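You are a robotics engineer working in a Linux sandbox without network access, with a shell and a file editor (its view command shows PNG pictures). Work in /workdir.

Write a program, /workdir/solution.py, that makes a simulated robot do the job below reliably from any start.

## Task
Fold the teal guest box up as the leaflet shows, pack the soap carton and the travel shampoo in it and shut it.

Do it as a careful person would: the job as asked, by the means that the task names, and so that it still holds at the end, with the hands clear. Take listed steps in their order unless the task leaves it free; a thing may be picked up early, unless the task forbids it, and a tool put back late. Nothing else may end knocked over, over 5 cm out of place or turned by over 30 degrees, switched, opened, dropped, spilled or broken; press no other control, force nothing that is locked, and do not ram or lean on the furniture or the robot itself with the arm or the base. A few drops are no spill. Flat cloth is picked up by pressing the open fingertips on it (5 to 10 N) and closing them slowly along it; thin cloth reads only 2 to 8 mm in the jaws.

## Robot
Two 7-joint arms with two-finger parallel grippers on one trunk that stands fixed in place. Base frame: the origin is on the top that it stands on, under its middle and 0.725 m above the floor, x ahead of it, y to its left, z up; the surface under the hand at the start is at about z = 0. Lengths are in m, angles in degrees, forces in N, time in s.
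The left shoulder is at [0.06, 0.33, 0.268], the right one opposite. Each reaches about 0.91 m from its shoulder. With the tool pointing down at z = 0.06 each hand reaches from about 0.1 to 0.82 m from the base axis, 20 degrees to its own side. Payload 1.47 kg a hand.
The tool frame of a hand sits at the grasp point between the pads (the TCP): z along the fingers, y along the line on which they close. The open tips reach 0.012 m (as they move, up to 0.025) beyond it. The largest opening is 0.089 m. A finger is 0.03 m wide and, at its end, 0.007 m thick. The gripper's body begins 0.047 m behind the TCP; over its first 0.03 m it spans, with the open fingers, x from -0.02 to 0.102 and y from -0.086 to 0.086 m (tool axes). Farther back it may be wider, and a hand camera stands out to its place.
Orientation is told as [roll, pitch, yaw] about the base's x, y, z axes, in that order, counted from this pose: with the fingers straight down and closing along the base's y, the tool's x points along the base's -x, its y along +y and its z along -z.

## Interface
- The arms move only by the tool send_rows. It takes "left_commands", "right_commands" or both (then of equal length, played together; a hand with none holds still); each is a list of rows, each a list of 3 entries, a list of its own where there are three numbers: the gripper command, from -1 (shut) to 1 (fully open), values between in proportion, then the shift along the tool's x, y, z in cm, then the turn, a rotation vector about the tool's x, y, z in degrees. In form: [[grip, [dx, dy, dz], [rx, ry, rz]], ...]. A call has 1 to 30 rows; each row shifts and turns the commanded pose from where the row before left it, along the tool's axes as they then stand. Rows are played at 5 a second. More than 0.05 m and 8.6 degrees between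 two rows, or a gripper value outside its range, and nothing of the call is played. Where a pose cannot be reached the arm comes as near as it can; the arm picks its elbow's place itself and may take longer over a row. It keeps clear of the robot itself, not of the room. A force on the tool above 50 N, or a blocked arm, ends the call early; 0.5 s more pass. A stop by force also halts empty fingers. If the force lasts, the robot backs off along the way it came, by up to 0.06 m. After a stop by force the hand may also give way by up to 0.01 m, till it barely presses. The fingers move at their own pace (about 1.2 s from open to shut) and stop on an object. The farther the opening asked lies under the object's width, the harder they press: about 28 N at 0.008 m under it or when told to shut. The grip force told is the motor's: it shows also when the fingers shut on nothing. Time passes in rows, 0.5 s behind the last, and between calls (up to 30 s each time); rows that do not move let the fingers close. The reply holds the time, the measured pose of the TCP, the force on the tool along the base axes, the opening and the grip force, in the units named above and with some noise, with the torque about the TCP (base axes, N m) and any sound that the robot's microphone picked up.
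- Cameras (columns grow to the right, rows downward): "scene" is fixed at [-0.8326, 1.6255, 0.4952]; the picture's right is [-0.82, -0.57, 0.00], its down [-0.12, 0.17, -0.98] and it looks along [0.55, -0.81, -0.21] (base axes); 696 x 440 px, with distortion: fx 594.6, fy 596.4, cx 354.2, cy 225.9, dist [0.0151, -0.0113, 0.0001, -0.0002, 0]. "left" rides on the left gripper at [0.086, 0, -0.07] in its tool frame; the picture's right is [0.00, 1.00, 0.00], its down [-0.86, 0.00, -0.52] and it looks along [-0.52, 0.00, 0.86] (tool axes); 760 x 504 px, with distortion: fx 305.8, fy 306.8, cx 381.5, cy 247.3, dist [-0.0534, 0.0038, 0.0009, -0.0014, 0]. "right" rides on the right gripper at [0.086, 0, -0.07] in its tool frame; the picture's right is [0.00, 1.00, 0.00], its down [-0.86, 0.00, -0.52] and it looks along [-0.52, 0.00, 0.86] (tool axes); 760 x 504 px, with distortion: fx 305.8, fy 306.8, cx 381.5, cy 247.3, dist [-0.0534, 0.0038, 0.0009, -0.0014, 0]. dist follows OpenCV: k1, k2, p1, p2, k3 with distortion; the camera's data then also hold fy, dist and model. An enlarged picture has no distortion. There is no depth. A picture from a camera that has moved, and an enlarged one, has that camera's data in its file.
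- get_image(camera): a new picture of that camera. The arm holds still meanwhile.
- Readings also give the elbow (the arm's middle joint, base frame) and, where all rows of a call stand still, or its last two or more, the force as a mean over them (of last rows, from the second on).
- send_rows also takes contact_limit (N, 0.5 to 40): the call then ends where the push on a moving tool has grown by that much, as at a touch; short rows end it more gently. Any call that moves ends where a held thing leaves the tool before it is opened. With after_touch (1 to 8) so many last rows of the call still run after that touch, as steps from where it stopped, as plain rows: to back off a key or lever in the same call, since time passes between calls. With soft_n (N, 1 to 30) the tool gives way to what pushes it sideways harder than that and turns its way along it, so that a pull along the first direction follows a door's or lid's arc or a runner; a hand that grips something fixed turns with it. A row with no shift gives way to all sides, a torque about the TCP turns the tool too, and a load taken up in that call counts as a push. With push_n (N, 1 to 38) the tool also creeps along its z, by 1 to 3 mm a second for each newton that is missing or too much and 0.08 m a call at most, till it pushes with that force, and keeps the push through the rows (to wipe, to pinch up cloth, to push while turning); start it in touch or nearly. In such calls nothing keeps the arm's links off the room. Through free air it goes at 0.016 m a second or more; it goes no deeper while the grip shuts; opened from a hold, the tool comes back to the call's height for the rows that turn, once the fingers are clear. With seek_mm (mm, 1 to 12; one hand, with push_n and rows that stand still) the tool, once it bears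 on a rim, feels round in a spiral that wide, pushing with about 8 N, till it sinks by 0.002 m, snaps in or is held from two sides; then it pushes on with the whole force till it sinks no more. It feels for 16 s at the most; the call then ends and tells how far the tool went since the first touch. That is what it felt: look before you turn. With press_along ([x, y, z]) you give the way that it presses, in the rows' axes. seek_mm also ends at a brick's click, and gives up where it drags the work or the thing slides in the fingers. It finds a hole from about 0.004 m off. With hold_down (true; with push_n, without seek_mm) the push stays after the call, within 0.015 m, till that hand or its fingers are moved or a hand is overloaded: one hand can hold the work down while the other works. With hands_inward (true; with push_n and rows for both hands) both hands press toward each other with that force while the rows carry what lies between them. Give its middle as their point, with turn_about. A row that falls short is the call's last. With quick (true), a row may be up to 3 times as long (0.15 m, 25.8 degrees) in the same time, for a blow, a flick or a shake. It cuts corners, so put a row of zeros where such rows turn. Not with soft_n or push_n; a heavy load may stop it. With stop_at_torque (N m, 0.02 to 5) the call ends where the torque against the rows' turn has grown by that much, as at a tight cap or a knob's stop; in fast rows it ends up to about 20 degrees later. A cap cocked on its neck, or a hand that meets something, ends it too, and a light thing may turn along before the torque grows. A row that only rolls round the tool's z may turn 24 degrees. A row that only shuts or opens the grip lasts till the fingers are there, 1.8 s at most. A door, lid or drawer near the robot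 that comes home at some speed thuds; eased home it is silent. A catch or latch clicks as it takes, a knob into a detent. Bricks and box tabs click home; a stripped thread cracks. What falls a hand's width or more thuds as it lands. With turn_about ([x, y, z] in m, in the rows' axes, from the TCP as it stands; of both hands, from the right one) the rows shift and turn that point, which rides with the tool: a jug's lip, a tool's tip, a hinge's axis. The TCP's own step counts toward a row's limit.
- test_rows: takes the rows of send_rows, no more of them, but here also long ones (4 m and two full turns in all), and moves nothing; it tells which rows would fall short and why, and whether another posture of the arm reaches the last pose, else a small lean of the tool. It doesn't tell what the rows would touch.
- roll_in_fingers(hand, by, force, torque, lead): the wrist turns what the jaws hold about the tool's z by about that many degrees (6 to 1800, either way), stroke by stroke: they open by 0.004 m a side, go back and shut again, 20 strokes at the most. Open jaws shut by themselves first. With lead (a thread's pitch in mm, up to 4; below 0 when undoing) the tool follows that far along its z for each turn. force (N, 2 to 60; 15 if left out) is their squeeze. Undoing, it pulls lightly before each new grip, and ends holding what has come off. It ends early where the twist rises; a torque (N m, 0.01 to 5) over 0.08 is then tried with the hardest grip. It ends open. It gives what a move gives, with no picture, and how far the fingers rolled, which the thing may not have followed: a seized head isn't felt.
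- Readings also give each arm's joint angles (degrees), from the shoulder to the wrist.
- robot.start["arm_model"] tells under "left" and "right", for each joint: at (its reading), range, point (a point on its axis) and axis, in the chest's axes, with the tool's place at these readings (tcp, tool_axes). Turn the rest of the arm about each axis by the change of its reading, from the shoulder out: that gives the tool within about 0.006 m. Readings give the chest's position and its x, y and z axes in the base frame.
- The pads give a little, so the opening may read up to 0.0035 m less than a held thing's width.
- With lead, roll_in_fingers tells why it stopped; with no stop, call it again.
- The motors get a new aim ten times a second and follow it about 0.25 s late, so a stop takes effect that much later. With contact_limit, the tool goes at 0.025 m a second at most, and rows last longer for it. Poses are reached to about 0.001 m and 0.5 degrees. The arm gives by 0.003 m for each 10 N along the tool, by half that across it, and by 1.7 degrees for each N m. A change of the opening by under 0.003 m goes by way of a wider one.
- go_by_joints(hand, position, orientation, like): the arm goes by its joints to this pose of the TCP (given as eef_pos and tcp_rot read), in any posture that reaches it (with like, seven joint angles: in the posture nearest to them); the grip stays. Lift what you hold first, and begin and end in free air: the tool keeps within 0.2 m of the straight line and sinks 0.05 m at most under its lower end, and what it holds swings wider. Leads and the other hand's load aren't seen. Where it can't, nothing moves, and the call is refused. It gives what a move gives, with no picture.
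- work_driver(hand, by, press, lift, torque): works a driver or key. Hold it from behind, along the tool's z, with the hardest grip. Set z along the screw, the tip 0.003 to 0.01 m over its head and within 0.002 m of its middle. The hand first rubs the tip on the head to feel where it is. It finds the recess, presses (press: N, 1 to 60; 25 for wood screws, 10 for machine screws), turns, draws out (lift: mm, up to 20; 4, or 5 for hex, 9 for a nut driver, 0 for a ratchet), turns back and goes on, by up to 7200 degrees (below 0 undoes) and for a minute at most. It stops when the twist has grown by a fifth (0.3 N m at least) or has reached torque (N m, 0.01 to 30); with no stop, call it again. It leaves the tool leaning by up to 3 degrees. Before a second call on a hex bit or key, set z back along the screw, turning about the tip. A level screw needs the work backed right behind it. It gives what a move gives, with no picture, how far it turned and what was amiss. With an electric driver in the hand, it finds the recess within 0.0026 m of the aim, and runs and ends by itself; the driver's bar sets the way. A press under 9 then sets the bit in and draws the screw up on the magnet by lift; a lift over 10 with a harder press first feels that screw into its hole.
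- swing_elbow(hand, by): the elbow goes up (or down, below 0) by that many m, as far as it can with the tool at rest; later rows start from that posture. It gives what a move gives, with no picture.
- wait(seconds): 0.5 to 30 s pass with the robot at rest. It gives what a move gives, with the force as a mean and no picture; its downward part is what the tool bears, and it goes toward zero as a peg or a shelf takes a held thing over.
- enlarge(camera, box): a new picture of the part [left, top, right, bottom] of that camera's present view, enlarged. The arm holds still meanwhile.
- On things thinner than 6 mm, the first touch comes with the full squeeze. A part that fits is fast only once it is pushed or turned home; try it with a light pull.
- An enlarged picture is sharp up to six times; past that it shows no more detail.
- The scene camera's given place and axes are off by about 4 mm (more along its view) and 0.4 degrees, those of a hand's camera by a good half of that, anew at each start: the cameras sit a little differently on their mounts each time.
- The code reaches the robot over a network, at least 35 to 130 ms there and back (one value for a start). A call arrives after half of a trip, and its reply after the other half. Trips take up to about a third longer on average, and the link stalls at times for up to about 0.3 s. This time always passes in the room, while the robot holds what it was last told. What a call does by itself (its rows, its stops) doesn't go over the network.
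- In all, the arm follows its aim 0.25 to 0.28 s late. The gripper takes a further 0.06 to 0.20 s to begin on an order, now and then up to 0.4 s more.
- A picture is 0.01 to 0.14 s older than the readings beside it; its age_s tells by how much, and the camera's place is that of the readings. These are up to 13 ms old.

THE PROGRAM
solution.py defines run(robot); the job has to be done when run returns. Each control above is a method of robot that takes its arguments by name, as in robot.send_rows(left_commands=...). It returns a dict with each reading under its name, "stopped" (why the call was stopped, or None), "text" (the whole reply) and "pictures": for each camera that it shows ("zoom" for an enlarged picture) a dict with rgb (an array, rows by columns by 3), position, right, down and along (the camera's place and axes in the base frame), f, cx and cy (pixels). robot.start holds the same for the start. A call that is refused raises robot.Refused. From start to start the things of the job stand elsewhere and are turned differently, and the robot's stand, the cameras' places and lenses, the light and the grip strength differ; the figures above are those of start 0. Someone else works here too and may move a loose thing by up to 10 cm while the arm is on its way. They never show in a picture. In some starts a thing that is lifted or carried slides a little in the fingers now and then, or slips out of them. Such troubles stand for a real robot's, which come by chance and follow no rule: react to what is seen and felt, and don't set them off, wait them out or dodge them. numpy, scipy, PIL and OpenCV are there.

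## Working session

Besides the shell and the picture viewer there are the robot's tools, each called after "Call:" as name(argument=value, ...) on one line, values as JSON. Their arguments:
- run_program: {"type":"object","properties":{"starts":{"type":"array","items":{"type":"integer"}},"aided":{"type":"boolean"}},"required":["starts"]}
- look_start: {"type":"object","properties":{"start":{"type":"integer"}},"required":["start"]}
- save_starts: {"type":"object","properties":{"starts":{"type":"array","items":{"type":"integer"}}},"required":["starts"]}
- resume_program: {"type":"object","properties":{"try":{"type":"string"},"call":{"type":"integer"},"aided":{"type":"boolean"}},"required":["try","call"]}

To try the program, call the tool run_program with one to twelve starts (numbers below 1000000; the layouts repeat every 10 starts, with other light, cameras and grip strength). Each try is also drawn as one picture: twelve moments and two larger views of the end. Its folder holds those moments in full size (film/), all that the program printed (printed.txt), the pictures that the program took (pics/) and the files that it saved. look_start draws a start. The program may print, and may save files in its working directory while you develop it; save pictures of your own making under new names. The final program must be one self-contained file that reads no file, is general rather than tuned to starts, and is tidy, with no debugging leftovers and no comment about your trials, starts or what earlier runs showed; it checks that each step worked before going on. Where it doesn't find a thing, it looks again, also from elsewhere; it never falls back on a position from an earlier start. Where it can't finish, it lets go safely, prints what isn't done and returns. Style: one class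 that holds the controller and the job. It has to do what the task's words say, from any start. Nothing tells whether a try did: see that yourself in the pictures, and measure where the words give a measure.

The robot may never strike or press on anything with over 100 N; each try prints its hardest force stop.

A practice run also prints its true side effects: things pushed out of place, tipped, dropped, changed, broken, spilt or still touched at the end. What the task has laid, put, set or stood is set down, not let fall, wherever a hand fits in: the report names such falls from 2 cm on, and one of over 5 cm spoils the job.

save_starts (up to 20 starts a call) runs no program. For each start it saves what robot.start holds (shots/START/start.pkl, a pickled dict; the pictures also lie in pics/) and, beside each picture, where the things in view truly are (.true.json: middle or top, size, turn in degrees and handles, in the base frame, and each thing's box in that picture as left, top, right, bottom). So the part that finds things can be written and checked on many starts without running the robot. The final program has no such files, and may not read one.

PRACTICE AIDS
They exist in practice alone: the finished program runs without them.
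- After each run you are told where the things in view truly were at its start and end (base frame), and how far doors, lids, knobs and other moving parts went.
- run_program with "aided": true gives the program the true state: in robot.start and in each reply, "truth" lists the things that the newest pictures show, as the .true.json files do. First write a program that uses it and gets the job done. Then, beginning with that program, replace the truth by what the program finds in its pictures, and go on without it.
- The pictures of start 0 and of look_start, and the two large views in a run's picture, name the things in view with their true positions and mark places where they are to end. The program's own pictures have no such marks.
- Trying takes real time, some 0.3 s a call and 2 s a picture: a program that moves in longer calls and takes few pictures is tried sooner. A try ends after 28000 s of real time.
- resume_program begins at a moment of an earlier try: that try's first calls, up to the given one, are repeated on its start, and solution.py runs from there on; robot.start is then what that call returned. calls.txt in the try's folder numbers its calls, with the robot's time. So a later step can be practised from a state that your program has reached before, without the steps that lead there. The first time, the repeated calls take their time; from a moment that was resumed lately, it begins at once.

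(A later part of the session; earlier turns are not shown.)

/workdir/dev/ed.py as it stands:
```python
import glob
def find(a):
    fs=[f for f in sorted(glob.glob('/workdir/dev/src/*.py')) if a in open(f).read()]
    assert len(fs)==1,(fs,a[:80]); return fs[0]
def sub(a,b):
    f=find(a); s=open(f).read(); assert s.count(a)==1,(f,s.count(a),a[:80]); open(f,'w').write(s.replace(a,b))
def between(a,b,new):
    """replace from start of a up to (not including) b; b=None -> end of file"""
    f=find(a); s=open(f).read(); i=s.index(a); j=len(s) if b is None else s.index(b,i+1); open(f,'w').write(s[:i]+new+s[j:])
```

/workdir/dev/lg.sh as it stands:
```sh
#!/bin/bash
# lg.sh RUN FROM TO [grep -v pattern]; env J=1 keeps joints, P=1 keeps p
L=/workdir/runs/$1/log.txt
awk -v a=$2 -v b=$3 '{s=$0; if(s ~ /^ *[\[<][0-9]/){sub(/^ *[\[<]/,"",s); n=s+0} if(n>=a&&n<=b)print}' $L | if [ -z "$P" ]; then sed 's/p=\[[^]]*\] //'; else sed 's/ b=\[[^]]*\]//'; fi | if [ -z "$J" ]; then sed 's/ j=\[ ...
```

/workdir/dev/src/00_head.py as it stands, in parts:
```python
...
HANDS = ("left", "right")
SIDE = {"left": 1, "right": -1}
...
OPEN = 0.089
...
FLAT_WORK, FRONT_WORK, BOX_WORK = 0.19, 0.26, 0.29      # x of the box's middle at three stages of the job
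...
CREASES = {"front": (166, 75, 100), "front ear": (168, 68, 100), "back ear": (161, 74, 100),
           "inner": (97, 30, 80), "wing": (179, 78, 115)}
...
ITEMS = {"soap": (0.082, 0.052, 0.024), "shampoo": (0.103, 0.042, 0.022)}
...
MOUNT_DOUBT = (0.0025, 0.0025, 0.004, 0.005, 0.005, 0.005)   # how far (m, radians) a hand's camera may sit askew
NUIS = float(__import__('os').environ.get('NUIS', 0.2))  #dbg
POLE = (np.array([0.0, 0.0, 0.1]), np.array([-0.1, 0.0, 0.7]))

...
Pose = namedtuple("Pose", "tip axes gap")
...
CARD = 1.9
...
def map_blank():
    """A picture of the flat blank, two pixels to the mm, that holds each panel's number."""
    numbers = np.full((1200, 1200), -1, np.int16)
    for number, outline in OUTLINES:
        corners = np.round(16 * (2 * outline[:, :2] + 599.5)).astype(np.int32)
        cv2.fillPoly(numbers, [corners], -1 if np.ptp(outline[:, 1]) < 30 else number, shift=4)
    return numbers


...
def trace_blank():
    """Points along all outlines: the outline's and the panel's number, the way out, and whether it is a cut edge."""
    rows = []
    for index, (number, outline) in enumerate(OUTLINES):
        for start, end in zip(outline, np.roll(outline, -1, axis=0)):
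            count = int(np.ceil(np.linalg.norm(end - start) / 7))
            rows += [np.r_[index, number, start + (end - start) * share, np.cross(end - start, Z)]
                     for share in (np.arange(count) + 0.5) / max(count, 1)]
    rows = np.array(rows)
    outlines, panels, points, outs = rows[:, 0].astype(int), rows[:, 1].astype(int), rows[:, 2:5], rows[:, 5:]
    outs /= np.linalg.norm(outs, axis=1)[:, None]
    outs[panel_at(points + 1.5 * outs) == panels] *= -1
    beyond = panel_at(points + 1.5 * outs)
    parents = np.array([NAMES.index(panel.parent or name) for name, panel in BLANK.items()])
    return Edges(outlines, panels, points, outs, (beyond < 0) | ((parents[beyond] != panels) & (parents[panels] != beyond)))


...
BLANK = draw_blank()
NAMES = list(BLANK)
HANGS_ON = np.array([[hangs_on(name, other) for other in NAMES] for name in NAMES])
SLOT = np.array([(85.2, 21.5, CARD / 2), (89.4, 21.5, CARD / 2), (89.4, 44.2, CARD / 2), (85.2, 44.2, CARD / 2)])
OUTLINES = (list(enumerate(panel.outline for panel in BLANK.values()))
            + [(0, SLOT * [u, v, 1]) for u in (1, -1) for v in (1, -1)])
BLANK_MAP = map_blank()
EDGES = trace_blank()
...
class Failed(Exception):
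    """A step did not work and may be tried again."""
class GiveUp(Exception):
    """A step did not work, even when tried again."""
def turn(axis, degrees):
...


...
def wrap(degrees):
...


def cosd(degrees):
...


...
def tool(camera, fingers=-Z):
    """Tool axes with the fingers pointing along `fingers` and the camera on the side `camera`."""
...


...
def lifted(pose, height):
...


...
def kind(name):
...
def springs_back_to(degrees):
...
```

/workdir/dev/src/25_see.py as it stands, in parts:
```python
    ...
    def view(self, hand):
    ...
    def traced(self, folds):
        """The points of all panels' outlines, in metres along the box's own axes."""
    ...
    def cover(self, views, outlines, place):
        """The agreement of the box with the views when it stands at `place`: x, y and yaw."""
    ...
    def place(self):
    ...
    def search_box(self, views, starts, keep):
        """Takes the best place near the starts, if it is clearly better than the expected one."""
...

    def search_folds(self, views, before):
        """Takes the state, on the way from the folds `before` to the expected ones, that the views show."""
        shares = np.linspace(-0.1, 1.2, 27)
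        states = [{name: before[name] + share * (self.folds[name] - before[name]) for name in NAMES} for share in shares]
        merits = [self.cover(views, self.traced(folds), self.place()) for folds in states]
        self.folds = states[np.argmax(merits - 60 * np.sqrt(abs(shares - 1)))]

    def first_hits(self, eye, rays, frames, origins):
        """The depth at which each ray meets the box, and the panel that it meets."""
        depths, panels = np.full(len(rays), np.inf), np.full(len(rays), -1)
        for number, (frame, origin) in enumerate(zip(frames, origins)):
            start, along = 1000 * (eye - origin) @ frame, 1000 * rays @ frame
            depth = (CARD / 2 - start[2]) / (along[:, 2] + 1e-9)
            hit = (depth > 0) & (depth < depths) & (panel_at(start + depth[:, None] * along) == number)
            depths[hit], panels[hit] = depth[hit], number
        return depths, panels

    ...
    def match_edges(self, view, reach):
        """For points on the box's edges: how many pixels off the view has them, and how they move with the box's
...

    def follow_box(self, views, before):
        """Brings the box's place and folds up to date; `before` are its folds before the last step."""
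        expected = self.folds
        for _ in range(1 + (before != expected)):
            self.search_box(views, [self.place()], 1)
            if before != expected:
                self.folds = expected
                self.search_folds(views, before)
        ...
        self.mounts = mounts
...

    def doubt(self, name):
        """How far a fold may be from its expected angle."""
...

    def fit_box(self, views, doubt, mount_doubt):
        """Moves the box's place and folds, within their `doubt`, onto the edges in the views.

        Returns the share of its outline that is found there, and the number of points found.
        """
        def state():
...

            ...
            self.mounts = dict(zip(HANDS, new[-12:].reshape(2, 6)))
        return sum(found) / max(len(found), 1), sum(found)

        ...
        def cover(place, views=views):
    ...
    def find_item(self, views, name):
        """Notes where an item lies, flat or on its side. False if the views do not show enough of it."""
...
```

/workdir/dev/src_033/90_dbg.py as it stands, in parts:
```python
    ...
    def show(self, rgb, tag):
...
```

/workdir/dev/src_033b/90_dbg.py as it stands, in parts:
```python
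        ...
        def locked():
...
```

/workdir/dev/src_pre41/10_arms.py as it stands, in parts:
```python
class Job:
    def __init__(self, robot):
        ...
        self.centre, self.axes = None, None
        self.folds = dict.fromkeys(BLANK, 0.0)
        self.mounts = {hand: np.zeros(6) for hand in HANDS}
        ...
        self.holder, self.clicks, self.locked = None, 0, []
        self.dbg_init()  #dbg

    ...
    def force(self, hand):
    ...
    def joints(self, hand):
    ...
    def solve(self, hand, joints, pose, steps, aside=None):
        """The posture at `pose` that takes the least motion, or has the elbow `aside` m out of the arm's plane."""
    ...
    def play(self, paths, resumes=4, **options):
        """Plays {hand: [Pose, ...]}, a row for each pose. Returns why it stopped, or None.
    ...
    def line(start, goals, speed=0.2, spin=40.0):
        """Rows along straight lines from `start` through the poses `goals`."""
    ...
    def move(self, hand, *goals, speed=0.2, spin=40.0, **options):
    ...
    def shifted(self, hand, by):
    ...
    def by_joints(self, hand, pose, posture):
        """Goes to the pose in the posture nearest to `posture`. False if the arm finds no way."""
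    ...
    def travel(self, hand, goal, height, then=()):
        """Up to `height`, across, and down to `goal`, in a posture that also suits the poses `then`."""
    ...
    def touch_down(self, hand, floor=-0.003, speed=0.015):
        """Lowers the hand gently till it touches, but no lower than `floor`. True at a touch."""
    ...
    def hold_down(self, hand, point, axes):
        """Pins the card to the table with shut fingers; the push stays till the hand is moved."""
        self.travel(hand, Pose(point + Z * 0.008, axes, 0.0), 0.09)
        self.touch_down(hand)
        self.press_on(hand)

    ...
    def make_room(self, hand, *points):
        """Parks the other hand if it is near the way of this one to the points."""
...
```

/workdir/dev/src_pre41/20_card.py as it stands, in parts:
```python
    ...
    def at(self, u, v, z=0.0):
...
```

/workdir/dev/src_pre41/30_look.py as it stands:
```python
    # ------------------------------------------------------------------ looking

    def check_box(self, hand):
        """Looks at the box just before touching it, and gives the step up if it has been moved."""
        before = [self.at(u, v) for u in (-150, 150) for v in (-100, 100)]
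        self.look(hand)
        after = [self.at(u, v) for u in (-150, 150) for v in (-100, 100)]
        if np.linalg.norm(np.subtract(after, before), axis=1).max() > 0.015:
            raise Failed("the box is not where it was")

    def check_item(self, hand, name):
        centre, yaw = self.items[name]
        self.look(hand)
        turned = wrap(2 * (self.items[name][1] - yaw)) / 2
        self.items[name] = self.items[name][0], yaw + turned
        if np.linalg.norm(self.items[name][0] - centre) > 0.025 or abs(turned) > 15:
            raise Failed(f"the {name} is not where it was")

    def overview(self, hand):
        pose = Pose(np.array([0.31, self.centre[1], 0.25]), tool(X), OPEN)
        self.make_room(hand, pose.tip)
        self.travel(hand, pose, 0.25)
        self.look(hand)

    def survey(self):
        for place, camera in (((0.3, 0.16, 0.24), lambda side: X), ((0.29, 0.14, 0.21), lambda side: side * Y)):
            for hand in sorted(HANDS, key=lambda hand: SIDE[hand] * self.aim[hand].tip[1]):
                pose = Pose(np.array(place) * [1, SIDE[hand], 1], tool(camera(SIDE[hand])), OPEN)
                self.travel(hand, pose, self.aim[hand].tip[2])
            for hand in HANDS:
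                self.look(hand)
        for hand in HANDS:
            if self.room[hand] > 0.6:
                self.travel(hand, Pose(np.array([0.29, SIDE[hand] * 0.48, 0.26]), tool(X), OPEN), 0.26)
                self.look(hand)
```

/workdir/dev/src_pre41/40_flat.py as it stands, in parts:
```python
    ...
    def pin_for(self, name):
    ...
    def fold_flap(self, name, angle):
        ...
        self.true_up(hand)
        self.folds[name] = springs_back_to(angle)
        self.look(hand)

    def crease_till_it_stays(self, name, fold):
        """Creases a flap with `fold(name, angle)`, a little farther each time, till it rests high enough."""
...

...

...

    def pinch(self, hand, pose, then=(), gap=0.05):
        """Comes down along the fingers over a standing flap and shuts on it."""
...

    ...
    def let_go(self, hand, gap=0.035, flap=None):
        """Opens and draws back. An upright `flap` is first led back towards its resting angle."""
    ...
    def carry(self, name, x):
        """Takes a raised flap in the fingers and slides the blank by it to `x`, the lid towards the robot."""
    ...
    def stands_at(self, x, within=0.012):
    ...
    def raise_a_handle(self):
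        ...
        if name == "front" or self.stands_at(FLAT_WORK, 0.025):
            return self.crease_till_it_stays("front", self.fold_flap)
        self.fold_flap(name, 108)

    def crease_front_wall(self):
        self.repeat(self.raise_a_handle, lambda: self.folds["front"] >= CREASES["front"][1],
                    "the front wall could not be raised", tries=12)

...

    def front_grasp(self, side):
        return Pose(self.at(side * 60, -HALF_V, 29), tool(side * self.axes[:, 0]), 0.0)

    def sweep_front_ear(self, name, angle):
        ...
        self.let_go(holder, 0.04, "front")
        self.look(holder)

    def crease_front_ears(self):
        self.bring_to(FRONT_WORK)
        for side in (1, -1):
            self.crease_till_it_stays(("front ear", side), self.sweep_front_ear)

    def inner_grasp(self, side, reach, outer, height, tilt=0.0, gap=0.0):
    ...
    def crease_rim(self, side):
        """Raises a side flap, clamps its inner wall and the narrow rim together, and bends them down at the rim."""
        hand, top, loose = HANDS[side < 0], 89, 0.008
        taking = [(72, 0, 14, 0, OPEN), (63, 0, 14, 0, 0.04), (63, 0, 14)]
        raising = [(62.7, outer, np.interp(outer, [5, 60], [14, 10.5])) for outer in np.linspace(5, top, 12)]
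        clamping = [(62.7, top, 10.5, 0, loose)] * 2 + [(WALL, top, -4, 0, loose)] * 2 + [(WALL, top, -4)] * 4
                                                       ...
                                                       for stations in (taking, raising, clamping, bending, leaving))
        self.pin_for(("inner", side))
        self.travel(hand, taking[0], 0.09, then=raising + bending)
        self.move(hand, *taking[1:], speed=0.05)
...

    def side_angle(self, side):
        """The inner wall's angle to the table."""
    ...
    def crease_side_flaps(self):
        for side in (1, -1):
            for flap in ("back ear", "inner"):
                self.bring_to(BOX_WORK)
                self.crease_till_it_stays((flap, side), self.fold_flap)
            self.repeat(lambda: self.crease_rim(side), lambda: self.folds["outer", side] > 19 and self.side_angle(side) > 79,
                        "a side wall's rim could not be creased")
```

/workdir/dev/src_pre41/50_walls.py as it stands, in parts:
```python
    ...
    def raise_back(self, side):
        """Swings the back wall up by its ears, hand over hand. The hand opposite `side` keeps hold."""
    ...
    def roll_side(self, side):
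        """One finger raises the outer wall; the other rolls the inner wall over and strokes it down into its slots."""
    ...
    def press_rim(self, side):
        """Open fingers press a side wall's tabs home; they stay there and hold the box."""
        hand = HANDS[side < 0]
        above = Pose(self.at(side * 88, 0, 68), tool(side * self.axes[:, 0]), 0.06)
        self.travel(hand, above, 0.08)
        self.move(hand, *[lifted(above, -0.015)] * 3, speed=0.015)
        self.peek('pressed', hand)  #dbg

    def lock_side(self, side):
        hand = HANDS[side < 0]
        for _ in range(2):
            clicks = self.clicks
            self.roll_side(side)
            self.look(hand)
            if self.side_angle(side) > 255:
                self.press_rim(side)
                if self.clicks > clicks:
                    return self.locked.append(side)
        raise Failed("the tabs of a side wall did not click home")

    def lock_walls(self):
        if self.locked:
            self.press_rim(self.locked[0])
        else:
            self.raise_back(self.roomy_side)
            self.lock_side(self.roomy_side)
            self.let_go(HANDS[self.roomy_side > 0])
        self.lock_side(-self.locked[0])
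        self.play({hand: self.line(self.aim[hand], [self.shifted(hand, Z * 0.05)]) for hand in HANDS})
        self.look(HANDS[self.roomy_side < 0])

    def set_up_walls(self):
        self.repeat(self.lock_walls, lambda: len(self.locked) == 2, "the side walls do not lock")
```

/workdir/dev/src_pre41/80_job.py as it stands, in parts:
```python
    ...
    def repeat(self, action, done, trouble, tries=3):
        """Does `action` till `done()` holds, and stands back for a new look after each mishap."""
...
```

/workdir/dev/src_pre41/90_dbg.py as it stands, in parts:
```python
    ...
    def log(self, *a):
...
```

```bash
cd /workdir; J=1 W=230 dev/lg.sh 040_start2 122 178 | cut -c1-230
```

```text
122 travel<fold_flap l b=[163.8 82.1 77.1] e=[-0.1 -0.2 1.1]/0 F=[0.1,-0.3,1.3] w=0.2 j=[21 -45 24 173 24 57 113] 
 <123> check_box<fold_flap: box=[0.29,0.024,0.001] yaw=90.0 tilt=0 FW=82 LFE=88 RFE=88
124 rise<travel<hold_down r b=[-127.7 -8.1 90.5] e=[0.1 0.3 0.5]/0 F=[0.6,0.9,-0.2] w=0.0 j=[-6 -26 51 154 28 47 112] 
125 travel<hold_down<pin_for r b=[-60.8 82.5 8.] e=[-0.5 0.7 0.]/0 F=[0.3,0.2,-1.3] w=0.0 j=[-18 -12 87 157 28 27 133] 
126 touch_down<hold_down<pin_for r b=[-60.9 82.8 1.9] e=[-0.8 0.6 4.9]/0 F=[-0.4,0.1,0.4] w=0.0 j=[-24 -11 93 157 26 25 134] row 4 (right hand): touch
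127 press_on<hold_down<pin_for r b=[-60.2 81.8 1.4] e=[0.2 1.3 3.]/0 F=[-4.3,-6.3,18.7] w=0.0 j=[-26 -11 95 157 26 25 134] 
128 press_on<hold_down<pin_for r b=[-59.8 81.6 1.3] e=[0.4 1.7 2.9]/0 F=[-6.0,-9.3,27.7] w=0.0 j=[-27 -10 95 157 26 25 134] 
129 fold_flap l b=[163.7 81.5 7.5] e=[0.5 -0.3 1.5]/0 F=[-0.5,0.0,-0.1] w=0.2 O=[-1 -2 13] j=[20 -25 28 176 30 34 111] 
130 touch_down<lever<fold_flap l b=[164.4 82.1 0.3] e=[-0.1 0.4 2.3]/0 F=[0.1,-0.5,-1.0] w=0.2 O=[-5 -8 25] j=[20 -23 29 177 30 31 110] row 3 (left hand): touch
131 press_against<lever<fold_flap l b=[161.5 81.4 0.3] e=[0.6 -0. 0.]/0 F=[0.1,-0.2,0.4] w=0.2 O=[-2 -2 12] j=[20 -22 29 176 30 31 111] 
132 press_against<lever<fold_flap l b=[159.5 81.8 0.3] e=[0.2 0.5 0.]/0 F=[0.6,1.7,0.3] w=0.2 O=[-1 -2 13] j=[21 -22 29 176 30 31 111] 
133 press_against<lever<fold_flap l b=[159.4 82.2 0.3] e=[-0.2 2.2 0.]/0 F=[2.7,6.3,1.3] w=0.2 O=[-5 -6 24] j=[20 -22 30 176 30 31 112] 
134 press_against<lever<fold_flap l b=[158.6 82.4 0.4] e=[-0.4 2. 0.1]/0 F=[1.1,6.1,2.8] w=0.2 O=[-2 -1 8] j=[21 -22 30 176 30 31 112] 
135 press_against<lever<fold_flap l b=[155.9 81.7 0.4] e=[0.3 -0.1 0.1]/0 F=[0.6,2.2,-0.2] w=0.2 O=[-1 -2 6] j=[21 -21 30 176 30 30 112] 
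136 press_against<lever<fold_flap l b=[154.7 81.8 0.5] e=[0.2 0.2 0.2]/0 F=[0.8,1.1,-0.1] w=0.2 O=[-4 -6 17] j=[21 -21 30 176 30 30 112] 
137 press_against<lever<fold_flap l b=[152.9 81.8 0.3] e=[0.2 0.4 0.]/0 F=[-0.3,0.9,1.1] w=0.2 O=[0 -2 6] j=[21 -21 30 175 30 30 112] row 3 (right hand): the force on the tool passed its limit at 53 N 
138 press_on<press_against<lever r b=[-60.9 81. 1.3] e=[0.1 0.1 1.5]/0 F=[-2.4,-4.8,14.7] w=0.0 j=[-28 -10 95 157 24 25 136] 
139 press_on<press_against<lever r b=[-60.8 80.9 1.1] e=[0.2 0.2 1.3]/0 F=[-7.2,-12.9,32.0] w=0.0 j=[-29 -9 96 156 23 25 136] 
140 press_against<lever<fold_flap l b=[153.4 81.6 0.4] e=[0.4 0.9 0.1]/0 F=[0.0,0.8,-0.2] w=0.2 O=[-1 -3 7] j=[21 -21 30 175 30 30 112] row 1 (right hand): the force on the tool passed its limit at 53 N 
141 press_on<press_against<lever r b=[-60.6 80.9 1.3] e=[0. 0. 1.2]/0 F=[-4.2,-7.9,18.9] w=0.0 j=[-30 -9 97 156 22 26 137] 
142 press_on<press_against<lever r b=[-60.1 80.7 1.2] e=[0.2 0.5 1.1]/0 F=[-4.3,-8.2,20.6] w=0.0 j=[-30 -9 97 156 22 26 137] 
143 press_against<lever<fold_flap l b=[153.6 81.9 0.3] e=[0.1 1. 0.1]/0 F=[1.8,2.6,-0.3] w=0.2 O=[-7 -11 27] j=[21 -21 30 175 30 30 112] 
144 press_against<lever<fold_flap l b=[153.5 82.1 0.3] e=[-0.1 2.3 0.1]/0 F=[3.0,6.1,1.6] w=0.2 O=[-3 -6 15] j=[21 -21 30 175 30 30 113] 
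145 press_against<lever<fold_flap l b=[153.5 82.1 0.4] e=[-0.1 2.9 0.1]/0 F=[2.6,8.3,1.6] w=0.2 O=[-6 -11 27] j=[20 -21 30 175 30 30 113] 
146 lever<fold_flap l b=[123.2 80.9 46.4] e=[1.1 0.2 0.2]/0 F=[-1.2,-0.1,-0.3] w=0.2 O=[-1 1 4] j=[22 -30 31 170 28 44 117] 
147 lever<fold_flap l b=[167.7 81.1 37.7] e=[0.9 -0.3 -0.5]/0 F=[0.0,0.0,0.5] w=0.2 O=[-6 -8 28] j=[20 -36 26 176 27 45 111] 
148 fold_flap l b=[163.4 81.2 7.1] e=[0.8 -0.6 1.1]/0 F=[0.7,0.3,0.5] w=0.2 O=[-6 -12 34] j=[20 -25 28 176 29 34 111] 
149 fold_flap l b=[70.8 81.6 13.] e=[0.4 -0.4 -0.1]/0 F=[-0.8,0.4,-1.0] w=0.2 j=[19 -12 40 164 24 31 126] 
 <150> pushed: box=[0.298,0.022,0.001] yaw=90.0 tilt=0 LFE=88 RFE=88
151 fold_flap l b=[103.8 81.1 34.6] e=[0.9 -0.6 -0.9]/0 F=[-0.3,-0.6,0.2] w=0.2 O=[-1 1 4] j=[21 -23 34 168 28 39 120] 
152 fold_flap l b=[163.4 81.8 76.2] e=[0.2 -0.6 0.2]/0 F=[-1.0,-0.4,0.7] w=0.2 O=[-6 -10 29] j=[20 -44 24 172 24 57 112] 
 <153> fold_flap: box=[0.3,0.024,0.001] yaw=90.0 tilt=0 LFE=88
154 travel<fold_flap l b=[163.3 81.2 76.] e=[0.8 -0.7 -0.]/0 F=[0.2,0.1,-0.8] w=0.2 O=[-6 -8 26] j=[20 -45 25 173 24 54 113] 
 <155> check_box<fold_flap: box=[0.301,0.025,0.001] yaw=90.0 tilt=0 LFE=88
156 fold_flap l b=[163.3 82.1 6.] e=[-0.1 -0.7 -0.]/0 F=[0.5,0.1,-0.3] w=0.2 O=[-4 -9 28] j=[19 -25 30 177 29 30 111] 
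157 touch_down<lever<fold_flap l b=[162.5 81.4 -0.] e=[0.6 -1.5 2.]/0 F=[-0.4,0.9,0.7] w=0.2 O=[-2 -2 9] j=[19 -22 31 177 30 28 111] row 3 (left hand): touch
158 press_against<lever<fold_flap l b=[161.6 82. 0.1] e=[0. -0.2 0.1]/0 F=[0.5,-0.5,0.5] w=0.2 O=[0 1 3] j=[19 -22 31 177 30 28 111] 
159 press_against<lever<fold_flap l b=[159.3 81.4 -0.1] e=[0.6 0. -0.1]/0 F=[-0.3,1.0,0.9] w=0.2 O=[-1 -4 8] j=[19 -22 31 176 30 28 112] row 3 (right hand): the force on the tool passed its limit at 58 N 
160 press_on<press_against<lever r b=[-61.6 92.2 1.5] e=[-0. 0.1 1.]/0 F=[-2.4,-5.9,13.5] w=0.0 j=[-34 -6 99 156 15 25 141] 
161 press_on<press_against<lever r b=[-61.5 92.1 1.3] e=[0.1 0.2 0.8]/0 F=[-5.6,-12.0,29.5] w=0.0 j=[-35 -6 100 156 16 25 141] 
162 press_against<lever<fold_flap l b=[159.5 81.8 -0.] e=[0.2 0.2 0.]/0 F=[-0.6,1.1,-0.7] w=0.2 j=[19 -22 31 176 30 28 112] 
163 press_against<lever<fold_flap l b=[157.8 82.4 0.2] e=[-0.4 0.4 0.2]/0 F=[0.9,2.3,0.6] w=0.2 O=[-6 -15 32] j=[19 -22 32 176 30 28 112] 
164 press_against<lever<fold_flap l b=[155.3 81.7 0.3] e=[0.3 -0.5 0.3]/0 F=[0.8,0.0,0.9] w=0.2 j=[19 -21 32 176 30 28 112] 
165 press_against<lever<fold_flap l b=[153. 81.6 0.2] e=[0.4 -0.2 0.2]/0 F=[0.7,0.4,-0.1] w=0.2 j=[19 -21 32 176 30 27 113] 
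166 press_against<lever<fold_flap l b=[153.5 81.6 0.2] e=[0.4 2.5 0.2]/0 F=[-0.9,1.0,0.2] w=0.2 O=[-1 -3 8] j=[19 -21 32 176 30 27 113] row 1 (right hand): the force on the tool passed its limit at 55 N 
167 press_on<press_against<lever r b=[-60.4 92.1 1.5] e=[0.2 0.2 1.]/0 F=[-4.9,-8.5,19.3] w=0.0 j=[-38 -5 103 156 16 26 140] 
168 press_on<press_against<lever r b=[-60.3 92.1 1.4] e=[0.2 0.3 0.9]/0 F=[-5.7,-9.9,27.3] w=0.0 j=[-38 -6 103 156 16 26 140] 
169 press_against<lever<fold_flap l b=[153.5 81.9 0.4] e=[0.1 2.4 0.4]/1 F=[2.4,7.1,1.6] w=0.2 O=[-1 -5 13] j=[19 -21 32 176 29 28 113] 
170 lever<fold_flap l b=[123.3 82.7 46.3] e=[-0.7 -0.1 0.4]/0 F=[-0.7,0.0,-0.4] w=0.2 O=[1 0 3] j=[21 -31 33 170 28 42 118] 
171 lever<fold_flap l b=[167.5 82. 39.2] e=[0. -0.5 1.]/0 F=[-0.5,0.2,0.0] w=0.2 O=[-6 -11 33] j=[20 -37 28 176 27 43 111] 
172 fold_flap l b=[163.2 82.2 7.1] e=[-0.2 -0.8 1.1]/0 F=[0.0,0.1,0.4] w=0.2 O=[-4 -9 25] j=[19 -25 30 177 30 31 111] 
173 fold_flap l b=[70.8 82.3 14.] e=[-0.3 -0.3 0.9]/0 F=[0.8,0.6,1.2] w=0.2 O=[2 2 4] j=[16 -13 43 164 23 29 128] 
 <174> pushed: box=[0.307,0.024,0.001] yaw=92.0 tilt=0 LFE=88 RFE=88
175 fold_flap l b=[104.4 82.6 35.5] e=[-0.6 -0. 0.]/0 F=[-0.1,-0.1,0.0] w=0.2 O=[-2 -5 16] j=[20 -25 36 168 28 37 120] 
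176 fold_flap l b=[163.6 82.3 76.9] e=[-0.3 -0.4 0.9]/0 F=[0.2,-0.8,-0.3] w=0.2 O=[-7 -12 33] j=[19 -46 26 173 24 55 112] 
 <177> fold_flap: box=[0.308,0.025,0.001] yaw=92.0 tilt=0 LFE=88
178 travel<fold_flap l b=[164. 82.3 77.] e=[-0.3 0. 1.]/0 F=[-0.9,-0.9,-0.3] w=0.2 O=[-7 -12 33] j=[19 -46 27 174 25 54 114] 
```

```bash
cd /workdir; cat > /tmp/hd.py <<'EOF'
import re,glob,sys,numpy as np
for f in sorted(glob.glob('runs/040_*/log.txt'))+sorted(glob.glob('runs/03[67]_start[058]/log.txt')):
    if f.split('/')[1] in('040_start17','040_start27','040_start37','040_start22'): continue
    L=open(f).read().split('\n'); cur=None; out=[]
    for l in L:
        if 'press_on<hold_down' in l:
            j=re.search(r'j=\[(.*?)\]',l)[1].split(); p=[float(x) for x in re.search(r'p=\[(.*?)\]',l)[1].split()]; h=l.split(' p=')[0][-1]
            r=np.hypot(p[0]-.06,p[1]-(.33 if h=='l' else -.33))
            if cur and not cur['F']: out.pop()
            cur=dict(s=f"{h} r{1000*r:.0f} j{j[0]},{j[1]},{j[2]}",F=[],h=h); out.append(cur)
        elif cur and l.startswith('['):
            if 'press_on' in l: continue
            if l.split(' p=')[0][-1]==cur['h']: cur=None; continue
            o=re.search(r'O=\[(.*?)\]',l); cur['F'].append(float(o[1].split()[2]) if o else 0)
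    print(f.split('/')[1],' | '.join(f"{c['s']} F{min(c['F']):.0f}..{max(c['F']):.0f}" for c in out if c['F']))
EOF
python3 /tmp/hd.py
```

```text
040_start1 l r241 j34,-18,32 F16..19 | r r334 j-32,-8,98 F0..43 | r r331 j-22,4,80 F3..23 | r r381 j13,10,38 F15..20 | l r284 j11,-11,53 F16..20 | l r342 j22,2,26 F16..20
040_start2 r r414 j76,12,3 F17..19 | r r329 j-27,-10,95 F0..34 | r r338 j-42,-7,105 F16..19 | r r381 j12,10,39 F16..19 | l r285 j10,-11,55 F18..20 | l r342 j20,2,28 F16..20
040_start3 r r237 j19,-20,42 F17..19 | l r352 j40,4,29 F17..19 | r r287 j14,-10,51 F17..20 | r r345 j24,3,24 F16..20 | l r328 j-23,-34,95 F16..18 | l r380 j12,10,39 F16..20
040_start4 l r231 j38,-21,39 F14..19 | r r329 j-12,0,75 F0..43 | r r394 j62,10,3 F16..19 | r r380 j13,10,38 F16..19 | l r285 j18,-10,46 F16..21 | l r344 j27,2,20 F17..20
040_start6 r r238 j32,-20,41 F16..20 | r r287 j28,-8,34 F16..21 | r r344 j37,2,11 F17..20 | l r326 j-22,-35,95 F15..21 | l r378 j14,9,37 F17..19
040_start7 r r294 j0,-22,82 F16..22 | r r310 j-13,-11,80 F12..28 | r r363 j9,7,40 F14..19 | l r307 j27,-4,36 F14..21 | l r361 j35,5,15 F16..20
040_start9 l r225 j32,-22,35 F16..19 | r r332 j-28,-10,97 F13..39 | r r388 j9,12,42 F16..20 | l r281 j12,-12,51 F17..19 | l r342 j22,2,25 F17..21
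036_start0 
036_start5 
036_start8 
```

```bash
cd /workdir/dev; python3 - <<'EOF'
from ed import *
# ---- head
sub('''NUIS = float(__import__('os').environ.get('NUIS', 0.2))  #dbg
''','''# Where the fingertips go to look round: x, distance from the middle, z, and how far the camera is turned outward.
VIEWPOINTS = ((0.3, 0.16, 0.24, 0), (0.29, 0.14, 0.21, 90), (0.29, 0.48, 0.26, 0), (0.3, 0.3, 0.3, -35),
              (0.25, 0.6, 0.22, 10), (0.37, 0.15, 0.33, 25))
''')
sub('''    numbers = np.full((1200, 1200), -1, np.int16)
    for number, outline in OUTLINES:
        corners = np.round(16 * (2 * outline[:, :2] + 599.5)).astype(np.int32)
        cv2.fillPoly(numbers, [corners], -1 if np.ptp(outline[:, 1]) < 30 else number, shift=4)
''','''    numbers = np.full((1200, 1200), -1, np.int16)
    for number, outline in PANELS + [(-1, slot) for slot in SLOTS]:
        cv2.fillPoly(numbers, [np.round(16 * (2 * outline[:, :2] + 599.5)).astype(np.int32)], number, shift=4)
''')
sub('''    for index, (number, outline) in enumerate(OUTLINES):''','''    for index, (number, outline) in enumerate(PANELS + [(NAMES.index("floor"), slot) for slot in SLOTS]):''')
between('SLOT = np.array','BLANK_MAP = map','''PANELS = list(enumerate(panel.outline for panel in BLANK.values()))
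SLOTS = [np.array([(u * 85.2, v * 21.5, CARD / 2), (u * 89.4, v * 21.5, CARD / 2), (u * 89.4, v * 44.2, CARD / 2),
                   (u * 85.2, v * 44.2, CARD / 2)]) for u in (1, -1) for v in (1, -1)]
''')
between('''        self.folds = dict.fromkeys(BLANK, 0.0)''','''        self.dbg_init''','''        self.folds, self.last_seen = dict.fromkeys(BLANK, 0.0), dict.fromkeys(BLANK, 0.0)
        self.mounts = {hand: np.zeros(6) for hand in HANDS}
        self.crease_angles = {name: CREASES[kind(name)][0] for name in BLANK if kind(name) in CREASES}
        self.lost, self.unsure = {"box", *ITEMS}, True
        self.items, self.packed, self.held, self.no_good = {}, {}, None, []
        self.holder, self.clicks, self.rolled, self.locked = None, 0, set(), []
''')
# ---- arms
sub('''        self.travel(hand, Pose(point + Z * 0.008, axes, 0.0), 0.09)
        self.touch_down(hand)
''','''        low = Pose(point + Z * 0.008, axes, 0.0)
        self.travel(hand, lifted(low, 0.082), 0.09, then=[low])
        posture = self.solve(hand, self.joints(hand), low, 6)
        if abs(posture[1]) < 15 and abs(posture[2]) > 60:       # so near the shoulder's singularity the arm trembles
            self.by_joints(hand, self.aim[hand], self.solve(hand, self.joints(hand), self.aim[hand], 8, 0.15))
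        self.move(hand, low)
        self.touch_down(hand)
''')
# ---- see
between('''    def search_folds(self, views, before):''','''    def first_hits''','''    def search_folds(self, views):
        """Takes the state, on the way from the folds last seen to the expected ones, that the views show."""
        shares, before = np.linspace(-0.1, 1.2, 27), self.last_seen
        states = [{name: before[name] + share * (self.folds[name] - before[name]) for name in NAMES} for share in shares]
        merits = [self.cover(views, self.traced(folds), self.place()) for folds in states]
        self.folds = states[np.argmax(merits - 60 * np.sqrt(abs(shares - 1)))]

    def scan_folds(self, views):
        """Tries each fold over its whole range, both with the next panel turning along and with it keeping its slope."""
        for name in (name for name in NAMES if self.doubt(name) > 0.1):
            changes = np.r_[0, np.arange(-64 if kind(name) == "lid" else -8, 121, 8) - self.folds[name]]
            following = [other for other in NAMES if BLANK[other].parent == name and BLANK[other].out @ BLANK[name].out > 0]
            options = [(change, {**self.folds, name: self.folds[name] + change,
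                                 **{other: self.folds[other] - change for other in kept}})
                       for kept in [[]] + [following] * bool(following) for change in changes]
            self.folds = max(options, key=lambda option: self.cover(views, self.traced(option[1]), self.place())
                             - 5 * np.sqrt(abs(option[0])))[1]

''')
between('''    def follow_box(self, views, before):''','''    def doubt(self, name):''','''    def follow_box(self, views):
        """Fits the box near its expected state. Returns how many points of its outline are found, and of how many."""
        expected, changed = self.folds, self.folds != self.last_seen
        for _ in range(1 + changed):
            self.search_box(views, [self.place()], 1)
            if changed:
                self.folds = expected
                self.search_folds(views)
        mounts, found = self.mounts, self.fit_box(views, [0.003, 0.003, 1.5] + [self.doubt(name) for name in NAMES], 0.2)
        self.mounts = mounts
        return found

    def find_box(self, views):
        """Looks for the box everywhere and in every state. The flat blank also shows how the cameras sit."""
        everywhere = [np.array([x, y, yaw]) for x in (0.1, 0.2, 0.3) for y in np.arange(-0.3, 0.31, 0.075)
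                      for yaw in range(-180, 180, 20)]
        expected, options = (self.centre, self.axes, self.folds, self.mounts), []
        if self.centre is None:
            self.search_box(views, everywhere, 6)
            found, looked_for = self.fit_box(views, [0.02, 0.02, 10] + [0.001] * len(NAMES), 1.0)
            options.append((found / max(looked_for, 100), self.centre, self.axes, self.folds, self.mounts))
        else:
            for starts in ([self.place()], everywhere):
                for folds in (expected[2], self.last_seen):
                    self.centre, self.axes, self.folds, self.mounts = *expected[:2], folds, expected[3]
                    self.search_box(views, starts, 4)
                    for _ in range(2):
                        self.scan_folds(views)
                        self.search_box(views, [self.place()], 1)
                    found, looked_for = self.fit_box(views, [0.005, 0.005, 3] + [2 * self.doubt(name) for name in NAMES], 0.2)
                    options.append((found / max(looked_for, 100), self.centre, self.axes, self.folds, expected[3]))
                if max(option[0] for option in options) > 0.8:
                    break
        share, *best = max(options, key=lambda option: option[0])
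        self.log('   <find_box', [round(option[0], 2) for option in options])  #dbg
        self.centre, self.axes, self.folds, self.mounts = best if share > 0.6 else expected
        if share > 0.6:
            self.last_seen = dict(self.folds)
        return share > 0.6

''')
sub('''        Returns the share of its outline that is found there, and the number of points found.''','''        Returns how many points of its outline are found there, and how many are in view.''')
sub('''        return sum(found) / max(len(found), 1), sum(found)''','''        return sum(found), len(found)''')
open('src/30_look.py','w').write('''    # ------------------------------------------------------------------ looking

    def look(self, view):
        """Brings the box's place and folds up to date. False if the view speaks against what is expected."""
        expected, in_view = (self.centre, self.axes, self.folds), self.match_edges(view, 4)[3].sum()
        found, looked_for = self.follow_box([view])
        self.dbg_look(found, looked_for, in_view)  #dbg
        if found < max(20, 0.55 * looked_for):
            self.centre, self.axes, self.folds = expected
            return in_view < 30
        self.last_seen = dict(self.folds)
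        return True

    def confirm(self, hand):
        if not self.look(self.view(hand)):
            raise Failed("the box does not look as it should")

    def check_box(self, hand):
        """Looks at the box just before touching it, and gives the step up if it has been moved."""
        before = [self.at(u, v) for u in (-150, 150) for v in (-100, 100)]
        self.confirm(hand)
        after = [self.at(u, v) for u in (-150, 150) for v in (-100, 100)]
        if np.linalg.norm(np.subtract(after, before), axis=1).max() > 0.015:
            raise Failed("the box is not where it was")

    def check_item(self, hand, name):
        before = self.items[name]
        if not self.find_item([self.view(hand)], name):
            raise Failed(f"the {name} is not to be seen where it was")
        now = self.items[name]
        turned = wrap(now.yaw - before.yaw) if name == "shampoo" else wrap(2 * (now.yaw - before.yaw)) / 2
        self.items[name] = now._replace(yaw=before.yaw + turned)
        if np.linalg.norm(now.centre - before.centre) > 0.025 or abs(turned) > 15 or now.size != before.size:
            raise Failed(f"the {name} is not where it was")

    def clear_height(self):
        """A height at which fingertips pass over all of the box."""
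        return max(0.1, self.corners()[:, 2].max() + 0.035)

    def overview(self, hand):
        pose = Pose(np.array([0.31, self.centre[1], 0.25]), tool(X), OPEN)
        self.make_room(hand, pose.tip)
        self.travel(hand, pose, 0.25)
        self.confirm(hand)

    def survey(self):
        """Looks from one place after another till all that is lost is found."""
        views, clear = [], self.clear_height()
        for x, y, z, outward in VIEWPOINTS:
            hands = sorted((hand for hand in HANDS if self.room[hand] > y + 0.1),
                           key=lambda hand: SIDE[hand] * self.aim[hand].tip[1])
            for hand in hands:
                pose = Pose(np.array([x, SIDE[hand] * y, max(z, clear)]), tool(turn(Z, SIDE[hand] * outward) @ X), OPEN)
                self.travel(hand, pose, max(self.aim[hand].tip[2], clear))
            views += [self.view(hand) for hand in hands]
            if hands and len(views) > 2:
                self.lost = {name for name in sorted(self.lost)
                             if not (self.find_box(views) if name == "box" else self.find_item(views, name))}
                self.dbg_state('survey')  #dbg
                if not self.lost:
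                    return
        raise GiveUp(f"the {min(self.lost)} is nowhere to be seen")

''')
# ---- flat
s=open('src/40_flat.py').read()
s=s.replace('self.look(hand)','self.confirm(hand)').replace('self.look(holder)','self.confirm(holder)')
open('src/40_flat.py','w').write(s)
sub('''        self.folds[name] = springs_back_to(angle)
        self.confirm(hand)

    def crease_till_it_stays''','''        self.folds[name] = springs_back_to(angle) - 10
        if name == "front":
            self.folds.update({("front ear", side): -20.0 for side in (1, -1)})
        self.confirm(hand)

    def crease_till_it_stays''')
between('''    def crease_till_it_stays''','''    def pinch(self''','''    def stays_up(self, name):
        return self.folds[name] >= CREASES[kind(name)][1]

    def crease_once(self, name, fold):
        """Creases a flap with `fold(name, angle)`; if it then rests a little too low, the next try goes farther."""
        fold(name, self.crease_angles[name])
        lacking = CREASES[kind(name)][1] - self.folds[name]
        if 0 < lacking < 20:
            self.crease_angles[name] = min(self.crease_angles[name] + (lacking + 4) / 0.6, 179)

    def crease_till_it_stays(self, name, fold, x):
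        """Creases a flap, with the blank's middle at `x`, till it rests high enough."""
        def step():
            if self.stands_at(x):
                self.crease_once(name, fold)
            else:
                self.carry("front", x)

        self.repeat(step, lambda: self.stays_up(name), f"the {kind(name)} flap does not stay up", tries=9)

''')
sub('''            return self.crease_till_it_stays("front", self.fold_flap)''','''            return self.crease_once("front", self.fold_flap)''')
between('''        self.repeat(self.raise_a_handle''','''    def front_grasp''','''        self.repeat(self.raise_a_handle, lambda: self.stays_up("front"), "the front wall could not be raised", tries=16)

    def bring_to(self, x, within=0.012):
        self.repeat(lambda: self.carry("front", x), lambda: self.stands_at(x, within), "the box could not be slid into place")

''')
sub('''        self.bring_to(FRONT_WORK)
        for side in (1, -1):
            self.crease_till_it_stays(("front ear", side), self.sweep_front_ear)
''','''        for side in (1, -1):
            self.crease_till_it_stays(("front ear", side), self.sweep_front_ear, FRONT_WORK)
''')
sub('''        taking = [(72, 0, 14, 0, OPEN), (63, 0, 14, 0, 0.04), (63, 0, 14)]
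        raising = [(62.7, outer, np.interp(outer, [5, 60], [14, 10.5])) for outer in np.linspace(5, top, 12)]''',
'''        start = self.folds["outer", side] * (self.folds["outer", side] > 8)
        taking = [(63, start, 14, 0, OPEN), (63, start, 14, 0, 0.04), (63, start, 14)]
        raising = [(62.7, outer, np.interp(outer, [5, 60], [14, 10.5])) for outer in np.linspace(start + 5, top, 12)]''')
sub('''        self.pin_for(("inner", side))
        self.travel(hand, taking[0]''','''        taking[0] = taking[0]._replace(tip=taking[0].tip + side * self.axes[:, 0] * 0.012 * cosd(self.side_angle(side)))
        if self.locked:
            self.press_rim(self.locked[0])
        else:
            self.pin_for(("inner", side))
        self.travel(hand, taking[0]''')
sub('''self.travel(hand, taking[0], 0.09, then=raising + bending)''','''self.travel(hand, taking[0], taking[0].tip[2] + 0.075, then=raising + bending)''')
between('''            for flap in ("back ear", "inner"):''',None,'''            for flap in ("back ear", "inner"):
                self.crease_till_it_stays((flap, side), self.fold_flap, BOX_WORK)
            self.repeat(lambda: self.crease_rim(side), lambda: self.folds["outer", side] > 15 and self.side_angle(side) > 74,
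                        "a side wall's rim could not be creased")

''')
# ---- walls
between('''    def lock_side(self, side):''',None,'''    def lock_side(self, side):
        clicks = self.clicks
        self.rolled.add(side)
        self.roll_side(side)
        self.confirm(HANDS[side < 0])
        if self.side_angle(side) < 250:
            raise Failed("a side wall did not roll over")
        self.press_rim(side)
        if self.clicks == clicks:
            raise Failed("the tabs of a side wall did not click home")
        self.locked.append(side)

    def mend(self, side):
        """After a failed roll: presses a wall home if it stays up, and else creases its rim anew."""
        if self.side_angle(side) > 250:
            self.press_rim(side)
            self.locked.append(side)
        else:
            self.crease_rim(side)
            self.rolled.remove(side)

    def lock_walls(self):
        self.bring_to(BOX_WORK, 0.02)
        for side in self.rolled - set(self.locked):
            self.mend(side)
        if not self.locked:
            self.raise_back(self.roomy_side)
            self.lock_side(self.roomy_side)
            self.let_go(HANDS[self.roomy_side > 0])
        if len(self.locked) == 1:
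            self.press_rim(self.locked[0])
            self.lock_side(-self.locked[0])
        self.play({hand: self.line(self.aim[hand], [self.shifted(hand, Z * 0.05)]) for hand in HANDS})
        self.confirm(HANDS[self.roomy_side < 0])

    def set_up_walls(self):
        self.repeat(self.lock_walls, lambda: len(self.locked) == 2, "the side walls do not lock", tries=5)

''')
sub('''        above = Pose(self.at(side * 88, 0, 68), tool(side * self.axes[:, 0]), 0.06)
''','''        above = Pose(self.at(side * 88, 0, 68), tool(side * self.axes[:, 0]), 0.06)
        if np.linalg.norm(self.aim[hand].tip - lifted(above, -0.015).tip) < 0.008 and self.force(hand)[2] > 3:
            return
''')
EOF
grep -n "press_rim" /workdir/runs/040_start2/log.txt | cut -c1-150; grep -h "fold_flap:" /workdir/runs/040_start[367]/log.txt | cut -c1-150 | head -12; grep -h "sweep_front_ear:\|sweep_wing:" /workdir/runs/040_start[3]/log.txt | cut -c1-190
```

```text
378:[344 614s] rise<travel<press_rim l p=[0.29  0.111 0.08 ] b=[87.3  2.6 80. ] e=[-0.1 -0.9  0. ]/0 F=[0.9, 0.6, 0.5] w=30.4 j=[ 29 -18  15 158   7  
379:[345 617s] travel<press_rim<lock_side l p=[0.293 0.112 0.068] b=[88.2  0.3 68.4] e=[-0.2  0.2  0.4]/0 F=[0.0, 0.0, -0.6] w=60.2 j=[ 14 -17  31 158
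380:[346 619s] press_rim<lock_side<lock_walls l p=[0.294 0.111 0.059] b=[87.2 -1.2 59.2] e=[ 1.2 -0.8  6.2]/0 F=[-2.7, 3.6, 15.3] w=61.8 j=[ 13 -14  3
399:[365 651s] rise<travel<press_rim r p=[ 0.287 -0.063  0.081] b=[-88.5   1.1  80.5] e=[-0.1  0.7  0.5]/0 F=[0.1, -0.4, 1.0] w=30.3 O=[0 0 3] j=[ -9 
400:[366 655s] travel<press_rim<lock_side r p=[ 0.287 -0.063  0.069] b=[-87.9   0.8  68.5] e=[-0.8  0.1  0.5]/0 F=[-0.4, -0.1, 0.1] w=60.4 O=[-1  0  2
401:[367 657s] press_rim<lock_side<lock_walls r p=[ 0.288 -0.061  0.059] b=[-86.4  -0.5  59.3] e=[0.6 1.6 6.3]/0 F=[-6.8, -1.6, 16.0] w=61.6 j=[-28 -3
   <57> check_box<fold_flap: box=[0.128, -0.163, 0.001] yaw=-92.0 tilt=0
   <78> fold_flap: box=[0.128, -0.162, 0.001] yaw=-92.0 tilt=0 LBE=54
   <98> check_box<fold_flap: box=[0.19, -0.02, 0.001] yaw=90.0 tilt=0 LBE=54
   <123> fold_flap: box=[0.19, -0.021, 0.001] yaw=90.0 tilt=0 FW=81 LBE=54 LFE=-23 RFE=-23
   <182> check_box<fold_flap: box=[0.29, -0.024, 0.001] yaw=90.0 tilt=0 FW=80 LBE=54 LFE=88 RFE=87
   <203> fold_flap: box=[0.29, -0.023, 0.001] yaw=90.0 tilt=0 LBE=54 LFE=88 RBE=84
   <205> check_box<fold_flap: box=[0.29, -0.023, 0.001] yaw=90.0 tilt=0 FW=80 LBE=54 LFE=88 RBE=84
   <228> fold_flap: box=[0.291, -0.023, 0.001] yaw=91.0 tilt=0 FW=80 LBE=54 LFE=88 RBE=84 RFE=86 RIW=39
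   <246> check_box<fold_flap: box=[0.291, -0.022, 0.001] yaw=91.0 tilt=0 FW=80 LBE=54 LFE=88 RBE=83 RFE=87 RIW=15 ROW=24 RWT=46
   <258> fold_flap: box=[0.291, -0.023, 0.001] yaw=91.0 tilt=0 LBE=86 RBE=83 RFE=87 RIW=15 ROW=24 RWT=46
   <260> check_box<fold_flap: box=[0.291, -0.023, 0.001] yaw=91.0 tilt=0 FW=80 LBE=86 RBE=83 RFE=87 RIW=15 ROW=24 RWT=46
   <280> fold_flap: box=[0.292, -0.022, 0.001] yaw=91.0 tilt=0 FW=80 LBE=86 LFE=88 LIW=38 RBE=83 RFE=86 RIW=15 ROW=24 RWT=46
   <160> sweep_front_ear: box=[0.261, -0.024, 0.001] yaw=90.0 tilt=0 FW=80 LBE=54 LFE=-23 RFE=87
   <179> sweep_front_ear: box=[0.29, -0.024, 0.001] yaw=90.0 tilt=0 FW=80 LBE=54 LFE=88 RFE=87
   <411> sweep_wing: box=[0.296, -0.022, 0.001] yaw=92.0 tilt=0 LBE=90 LIW=92 LWT=88 L=12 RBE=90 RFE=90 RIW=91 RLWg=85 ROW=90 RWT=89
   <426> sweep_wing: box=[0.299, -0.022, 0.001] yaw=92.0 tilt=0 LBE=90 LFE=90 LIW=92 LLWg=85 LOW=90 LWT=88 L=11 RBE=90 RIW=91 RLWg=85 RWT=89
```

```bash
cd /workdir; W=170 dev/lg.sh 040_start2 346 371 | cut -c1-170
```

```text
346 press_rim<lock_side<lock_walls l b=[87.2 -1.2 59.2] e=[1.2 -0.8 6.2]/0 F=[-2.7,3.6,15.3] w=61.8 
 <347> pressed: box=[0.29,0.024,0.001] yaw=88.0 tilt=0 BW=89 LBE=91 LFE=88 LIW=14 LOW=24 LWT=50 RBE=90 RFE=91 RIW=92 ROW=90 RWT=88
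348 set_gap<let_go<lock_walls r b=[-88.4 31. 27.9] e=[-0.2 -0.4 -0.1]/0 F=[0.1,0.0,0.1] w=34.8 O=[-2 2 14] 
349 let_go<lock_walls r b=[-87.8 3.9 82.2] e=[-0.4 -0.2 0.8]/0 F=[-0.3,0.0,0.2] w=34.8 O=[-2 2 15] 
350 rise<travel<roll_side r b=[-88.5 3.4 127.2] e=[0.1 -0.9 0.1]/0 F=[-0.2,-0.1,0.7] w=34.8 O=[-2 3 15] 
351 travel<roll_side<lock_side r b=[-126.9 0.5 45.7] e=[-0.5 -0.2 -1.3]/0 F=[-0.2,-0.3,-0.4] w=88.7 O=[-3 2 15] 
 <352> beside: box=[0.29,0.023,0.001] yaw=88.0 tilt=0 LBE=85 LFE=88 LIW=14 LOW=24 LWT=45 RBE=90 RFE=91 RIW=92 ROW=90 RWT=88
353 roll_side<lock_side<lock_walls r b=[-76.5 0.6 65.8] e=[-0.6 -0.7 -0.5]/0 F=[0.6,0.3,0.8] w=47.5 O=[-2 2 14] 
 <354> outer up: box=[0.29,0.023,0.001] yaw=88.0 tilt=0 LBE=89 LFE=89 LIW=16 LOW=88 LWT=45 RBE=90 RFE=91 RIW=92 ROW=90 RWT=88
355 roll_side<lock_side<lock_walls r b=[-82.3 0.8 11.7] e=[-0.8 0.2 -0.3]/0 F=[-0.6,-1.0,0.0] w=20.6 O=[-2 2 14] 
356 roll_side<lock_side<lock_walls r b=[-89. -0.1 11.7] e=[0. -0.7 -0.3]/0 F=[-0.3,-1.5,0.3] w=6.5 O=[-1 1 3] row 7 (right hand): the held thing left the tool
357 roll_side<lock_side<lock_walls r b=[-88.8 -0.1 11.8] e=[0. -0.5 -0.2]/0 F=[0.7,-1.7,-0.4] w=6.5 O=[0 0 2] 
 <358> shut: box=[0.291,0.024,0.001] yaw=88.0 tilt=0 BW=89 LBE=90 LFE=90 LIW=100 LOW=90 LWT=80 RBE=90 RFE=90 RIW=92 ROW=90 RWT=88
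359 roll_side<lock_side<lock_walls r b=[-87.3 0.3 22.] e=[-0.3 0.4 0.]/0 F=[-0.5,-2.3,-0.1] w=6.5 O=[1 2 3] 
360 roll_side<lock_side<lock_walls r b=[-86.9 -0.6 11.1] e=[0.6 0.8 1.1]/0 F=[1.1,-3.5,3.5] w=6.5 O=[1 2 3] heard: click,click
 <361> pulled: box=[0.291,0.025,0.001] yaw=88.0 tilt=0 BW=89 LBE=90 LFE=90 LIW=93 LOW=90 LWT=88 RBE=90 RFE=90 RIW=91 ROW=90 RWT=88
362 set_gap<let_go<roll_side r b=[-87. 0.2 10.5] e=[-0.2 0.8 0.5]/0 F=[0.9,1.1,0.4] w=30.3 O=[0 1 3] 
363 let_go<roll_side<lock_side r b=[-87.3 0.2 70.4] e=[-0.2 0.5 0.4]/0 F=[0.5,-0.6,0.0] w=30.3 O=[0 1 4] 
 <364> lock_side: box=[0.291,0.025,0.001] yaw=88.0 tilt=0 LBE=90 LFE=90 LIW=93 LOW=90 LWT=88 RBE=90 RFE=90 RIW=91 ROW=90 RWT=88
365 rise<travel<press_rim r b=[-88.5 1.1 80.5] e=[-0.1 0.7 0.5]/0 F=[0.1,-0.4,1.0] w=30.3 O=[0 0 3] 
366 travel<press_rim<lock_side r b=[-87.9 0.8 68.5] e=[-0.8 0.1 0.5]/0 F=[-0.4,-0.1,0.1] w=60.4 O=[-1 0 2] 
367 press_rim<lock_side<lock_walls r b=[-86.4 -0.5 59.3] e=[0.6 1.6 6.3]/0 F=[-6.8,-1.6,16.0] w=61.6 
 <368> pressed: box=[0.291,0.025,0.001] yaw=88.0 tilt=0 LBE=90 LFE=90 LIW=92 LOW=90 LWT=88 RBE=90 RFE=90 RIW=91 ROW=90 RWT=88
369 lock_walls l b=[83.8 -2.1 80.6] e=[3. -3.3 -22.4]/0 F=[1.0,-1.0,1.0] w=59.6 row 2 (right hand): the held thing left the tool
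369 lock_walls r b=[-86.8 0.5 72.6] e=[-0.4 1.2 -30.4]/0 F=[-0.4,0.2,0.8] w=60.0 row 2 (right hand): the held thing left the tool
370 lock_walls l b=[88.3 2.1 101.9] e=[-1. 1.4 -1.1]/0 F=[0.9,0.7,-0.7] w=59.6 
370 lock_walls r b=[-89.2 0. 102.4] e=[-0.1 -1.2 -0.6]/0 F=[-0.7,0.1,0.0] w=60.0 
 <371> lock_walls: box=[0.291,0.025,0.001] yaw=88.0 tilt=0 LBE=90 LFE=90 LIW=92 LOW=90 LWT=88 RBE=90 RFE=90 RIW=91 ROW=90 RWT=88
 <371> DONE set up and lock the walls
 <test right [0.29 -0.345 0.091] right hand would fall short: row 1 (row 1: the arm would meet the robot's body; short by 0.093 m and 59.0 degrees; another posture of the
 <test right [0.29 -0.345 0.011] right hand would fall short: row 1 (row 1: the arm would meet the robot's body; short by 0.137 m and 81.0 degrees; another posture of the
 <way soap ('right',1,0) 0.01
 <pick soap right 1 0
```

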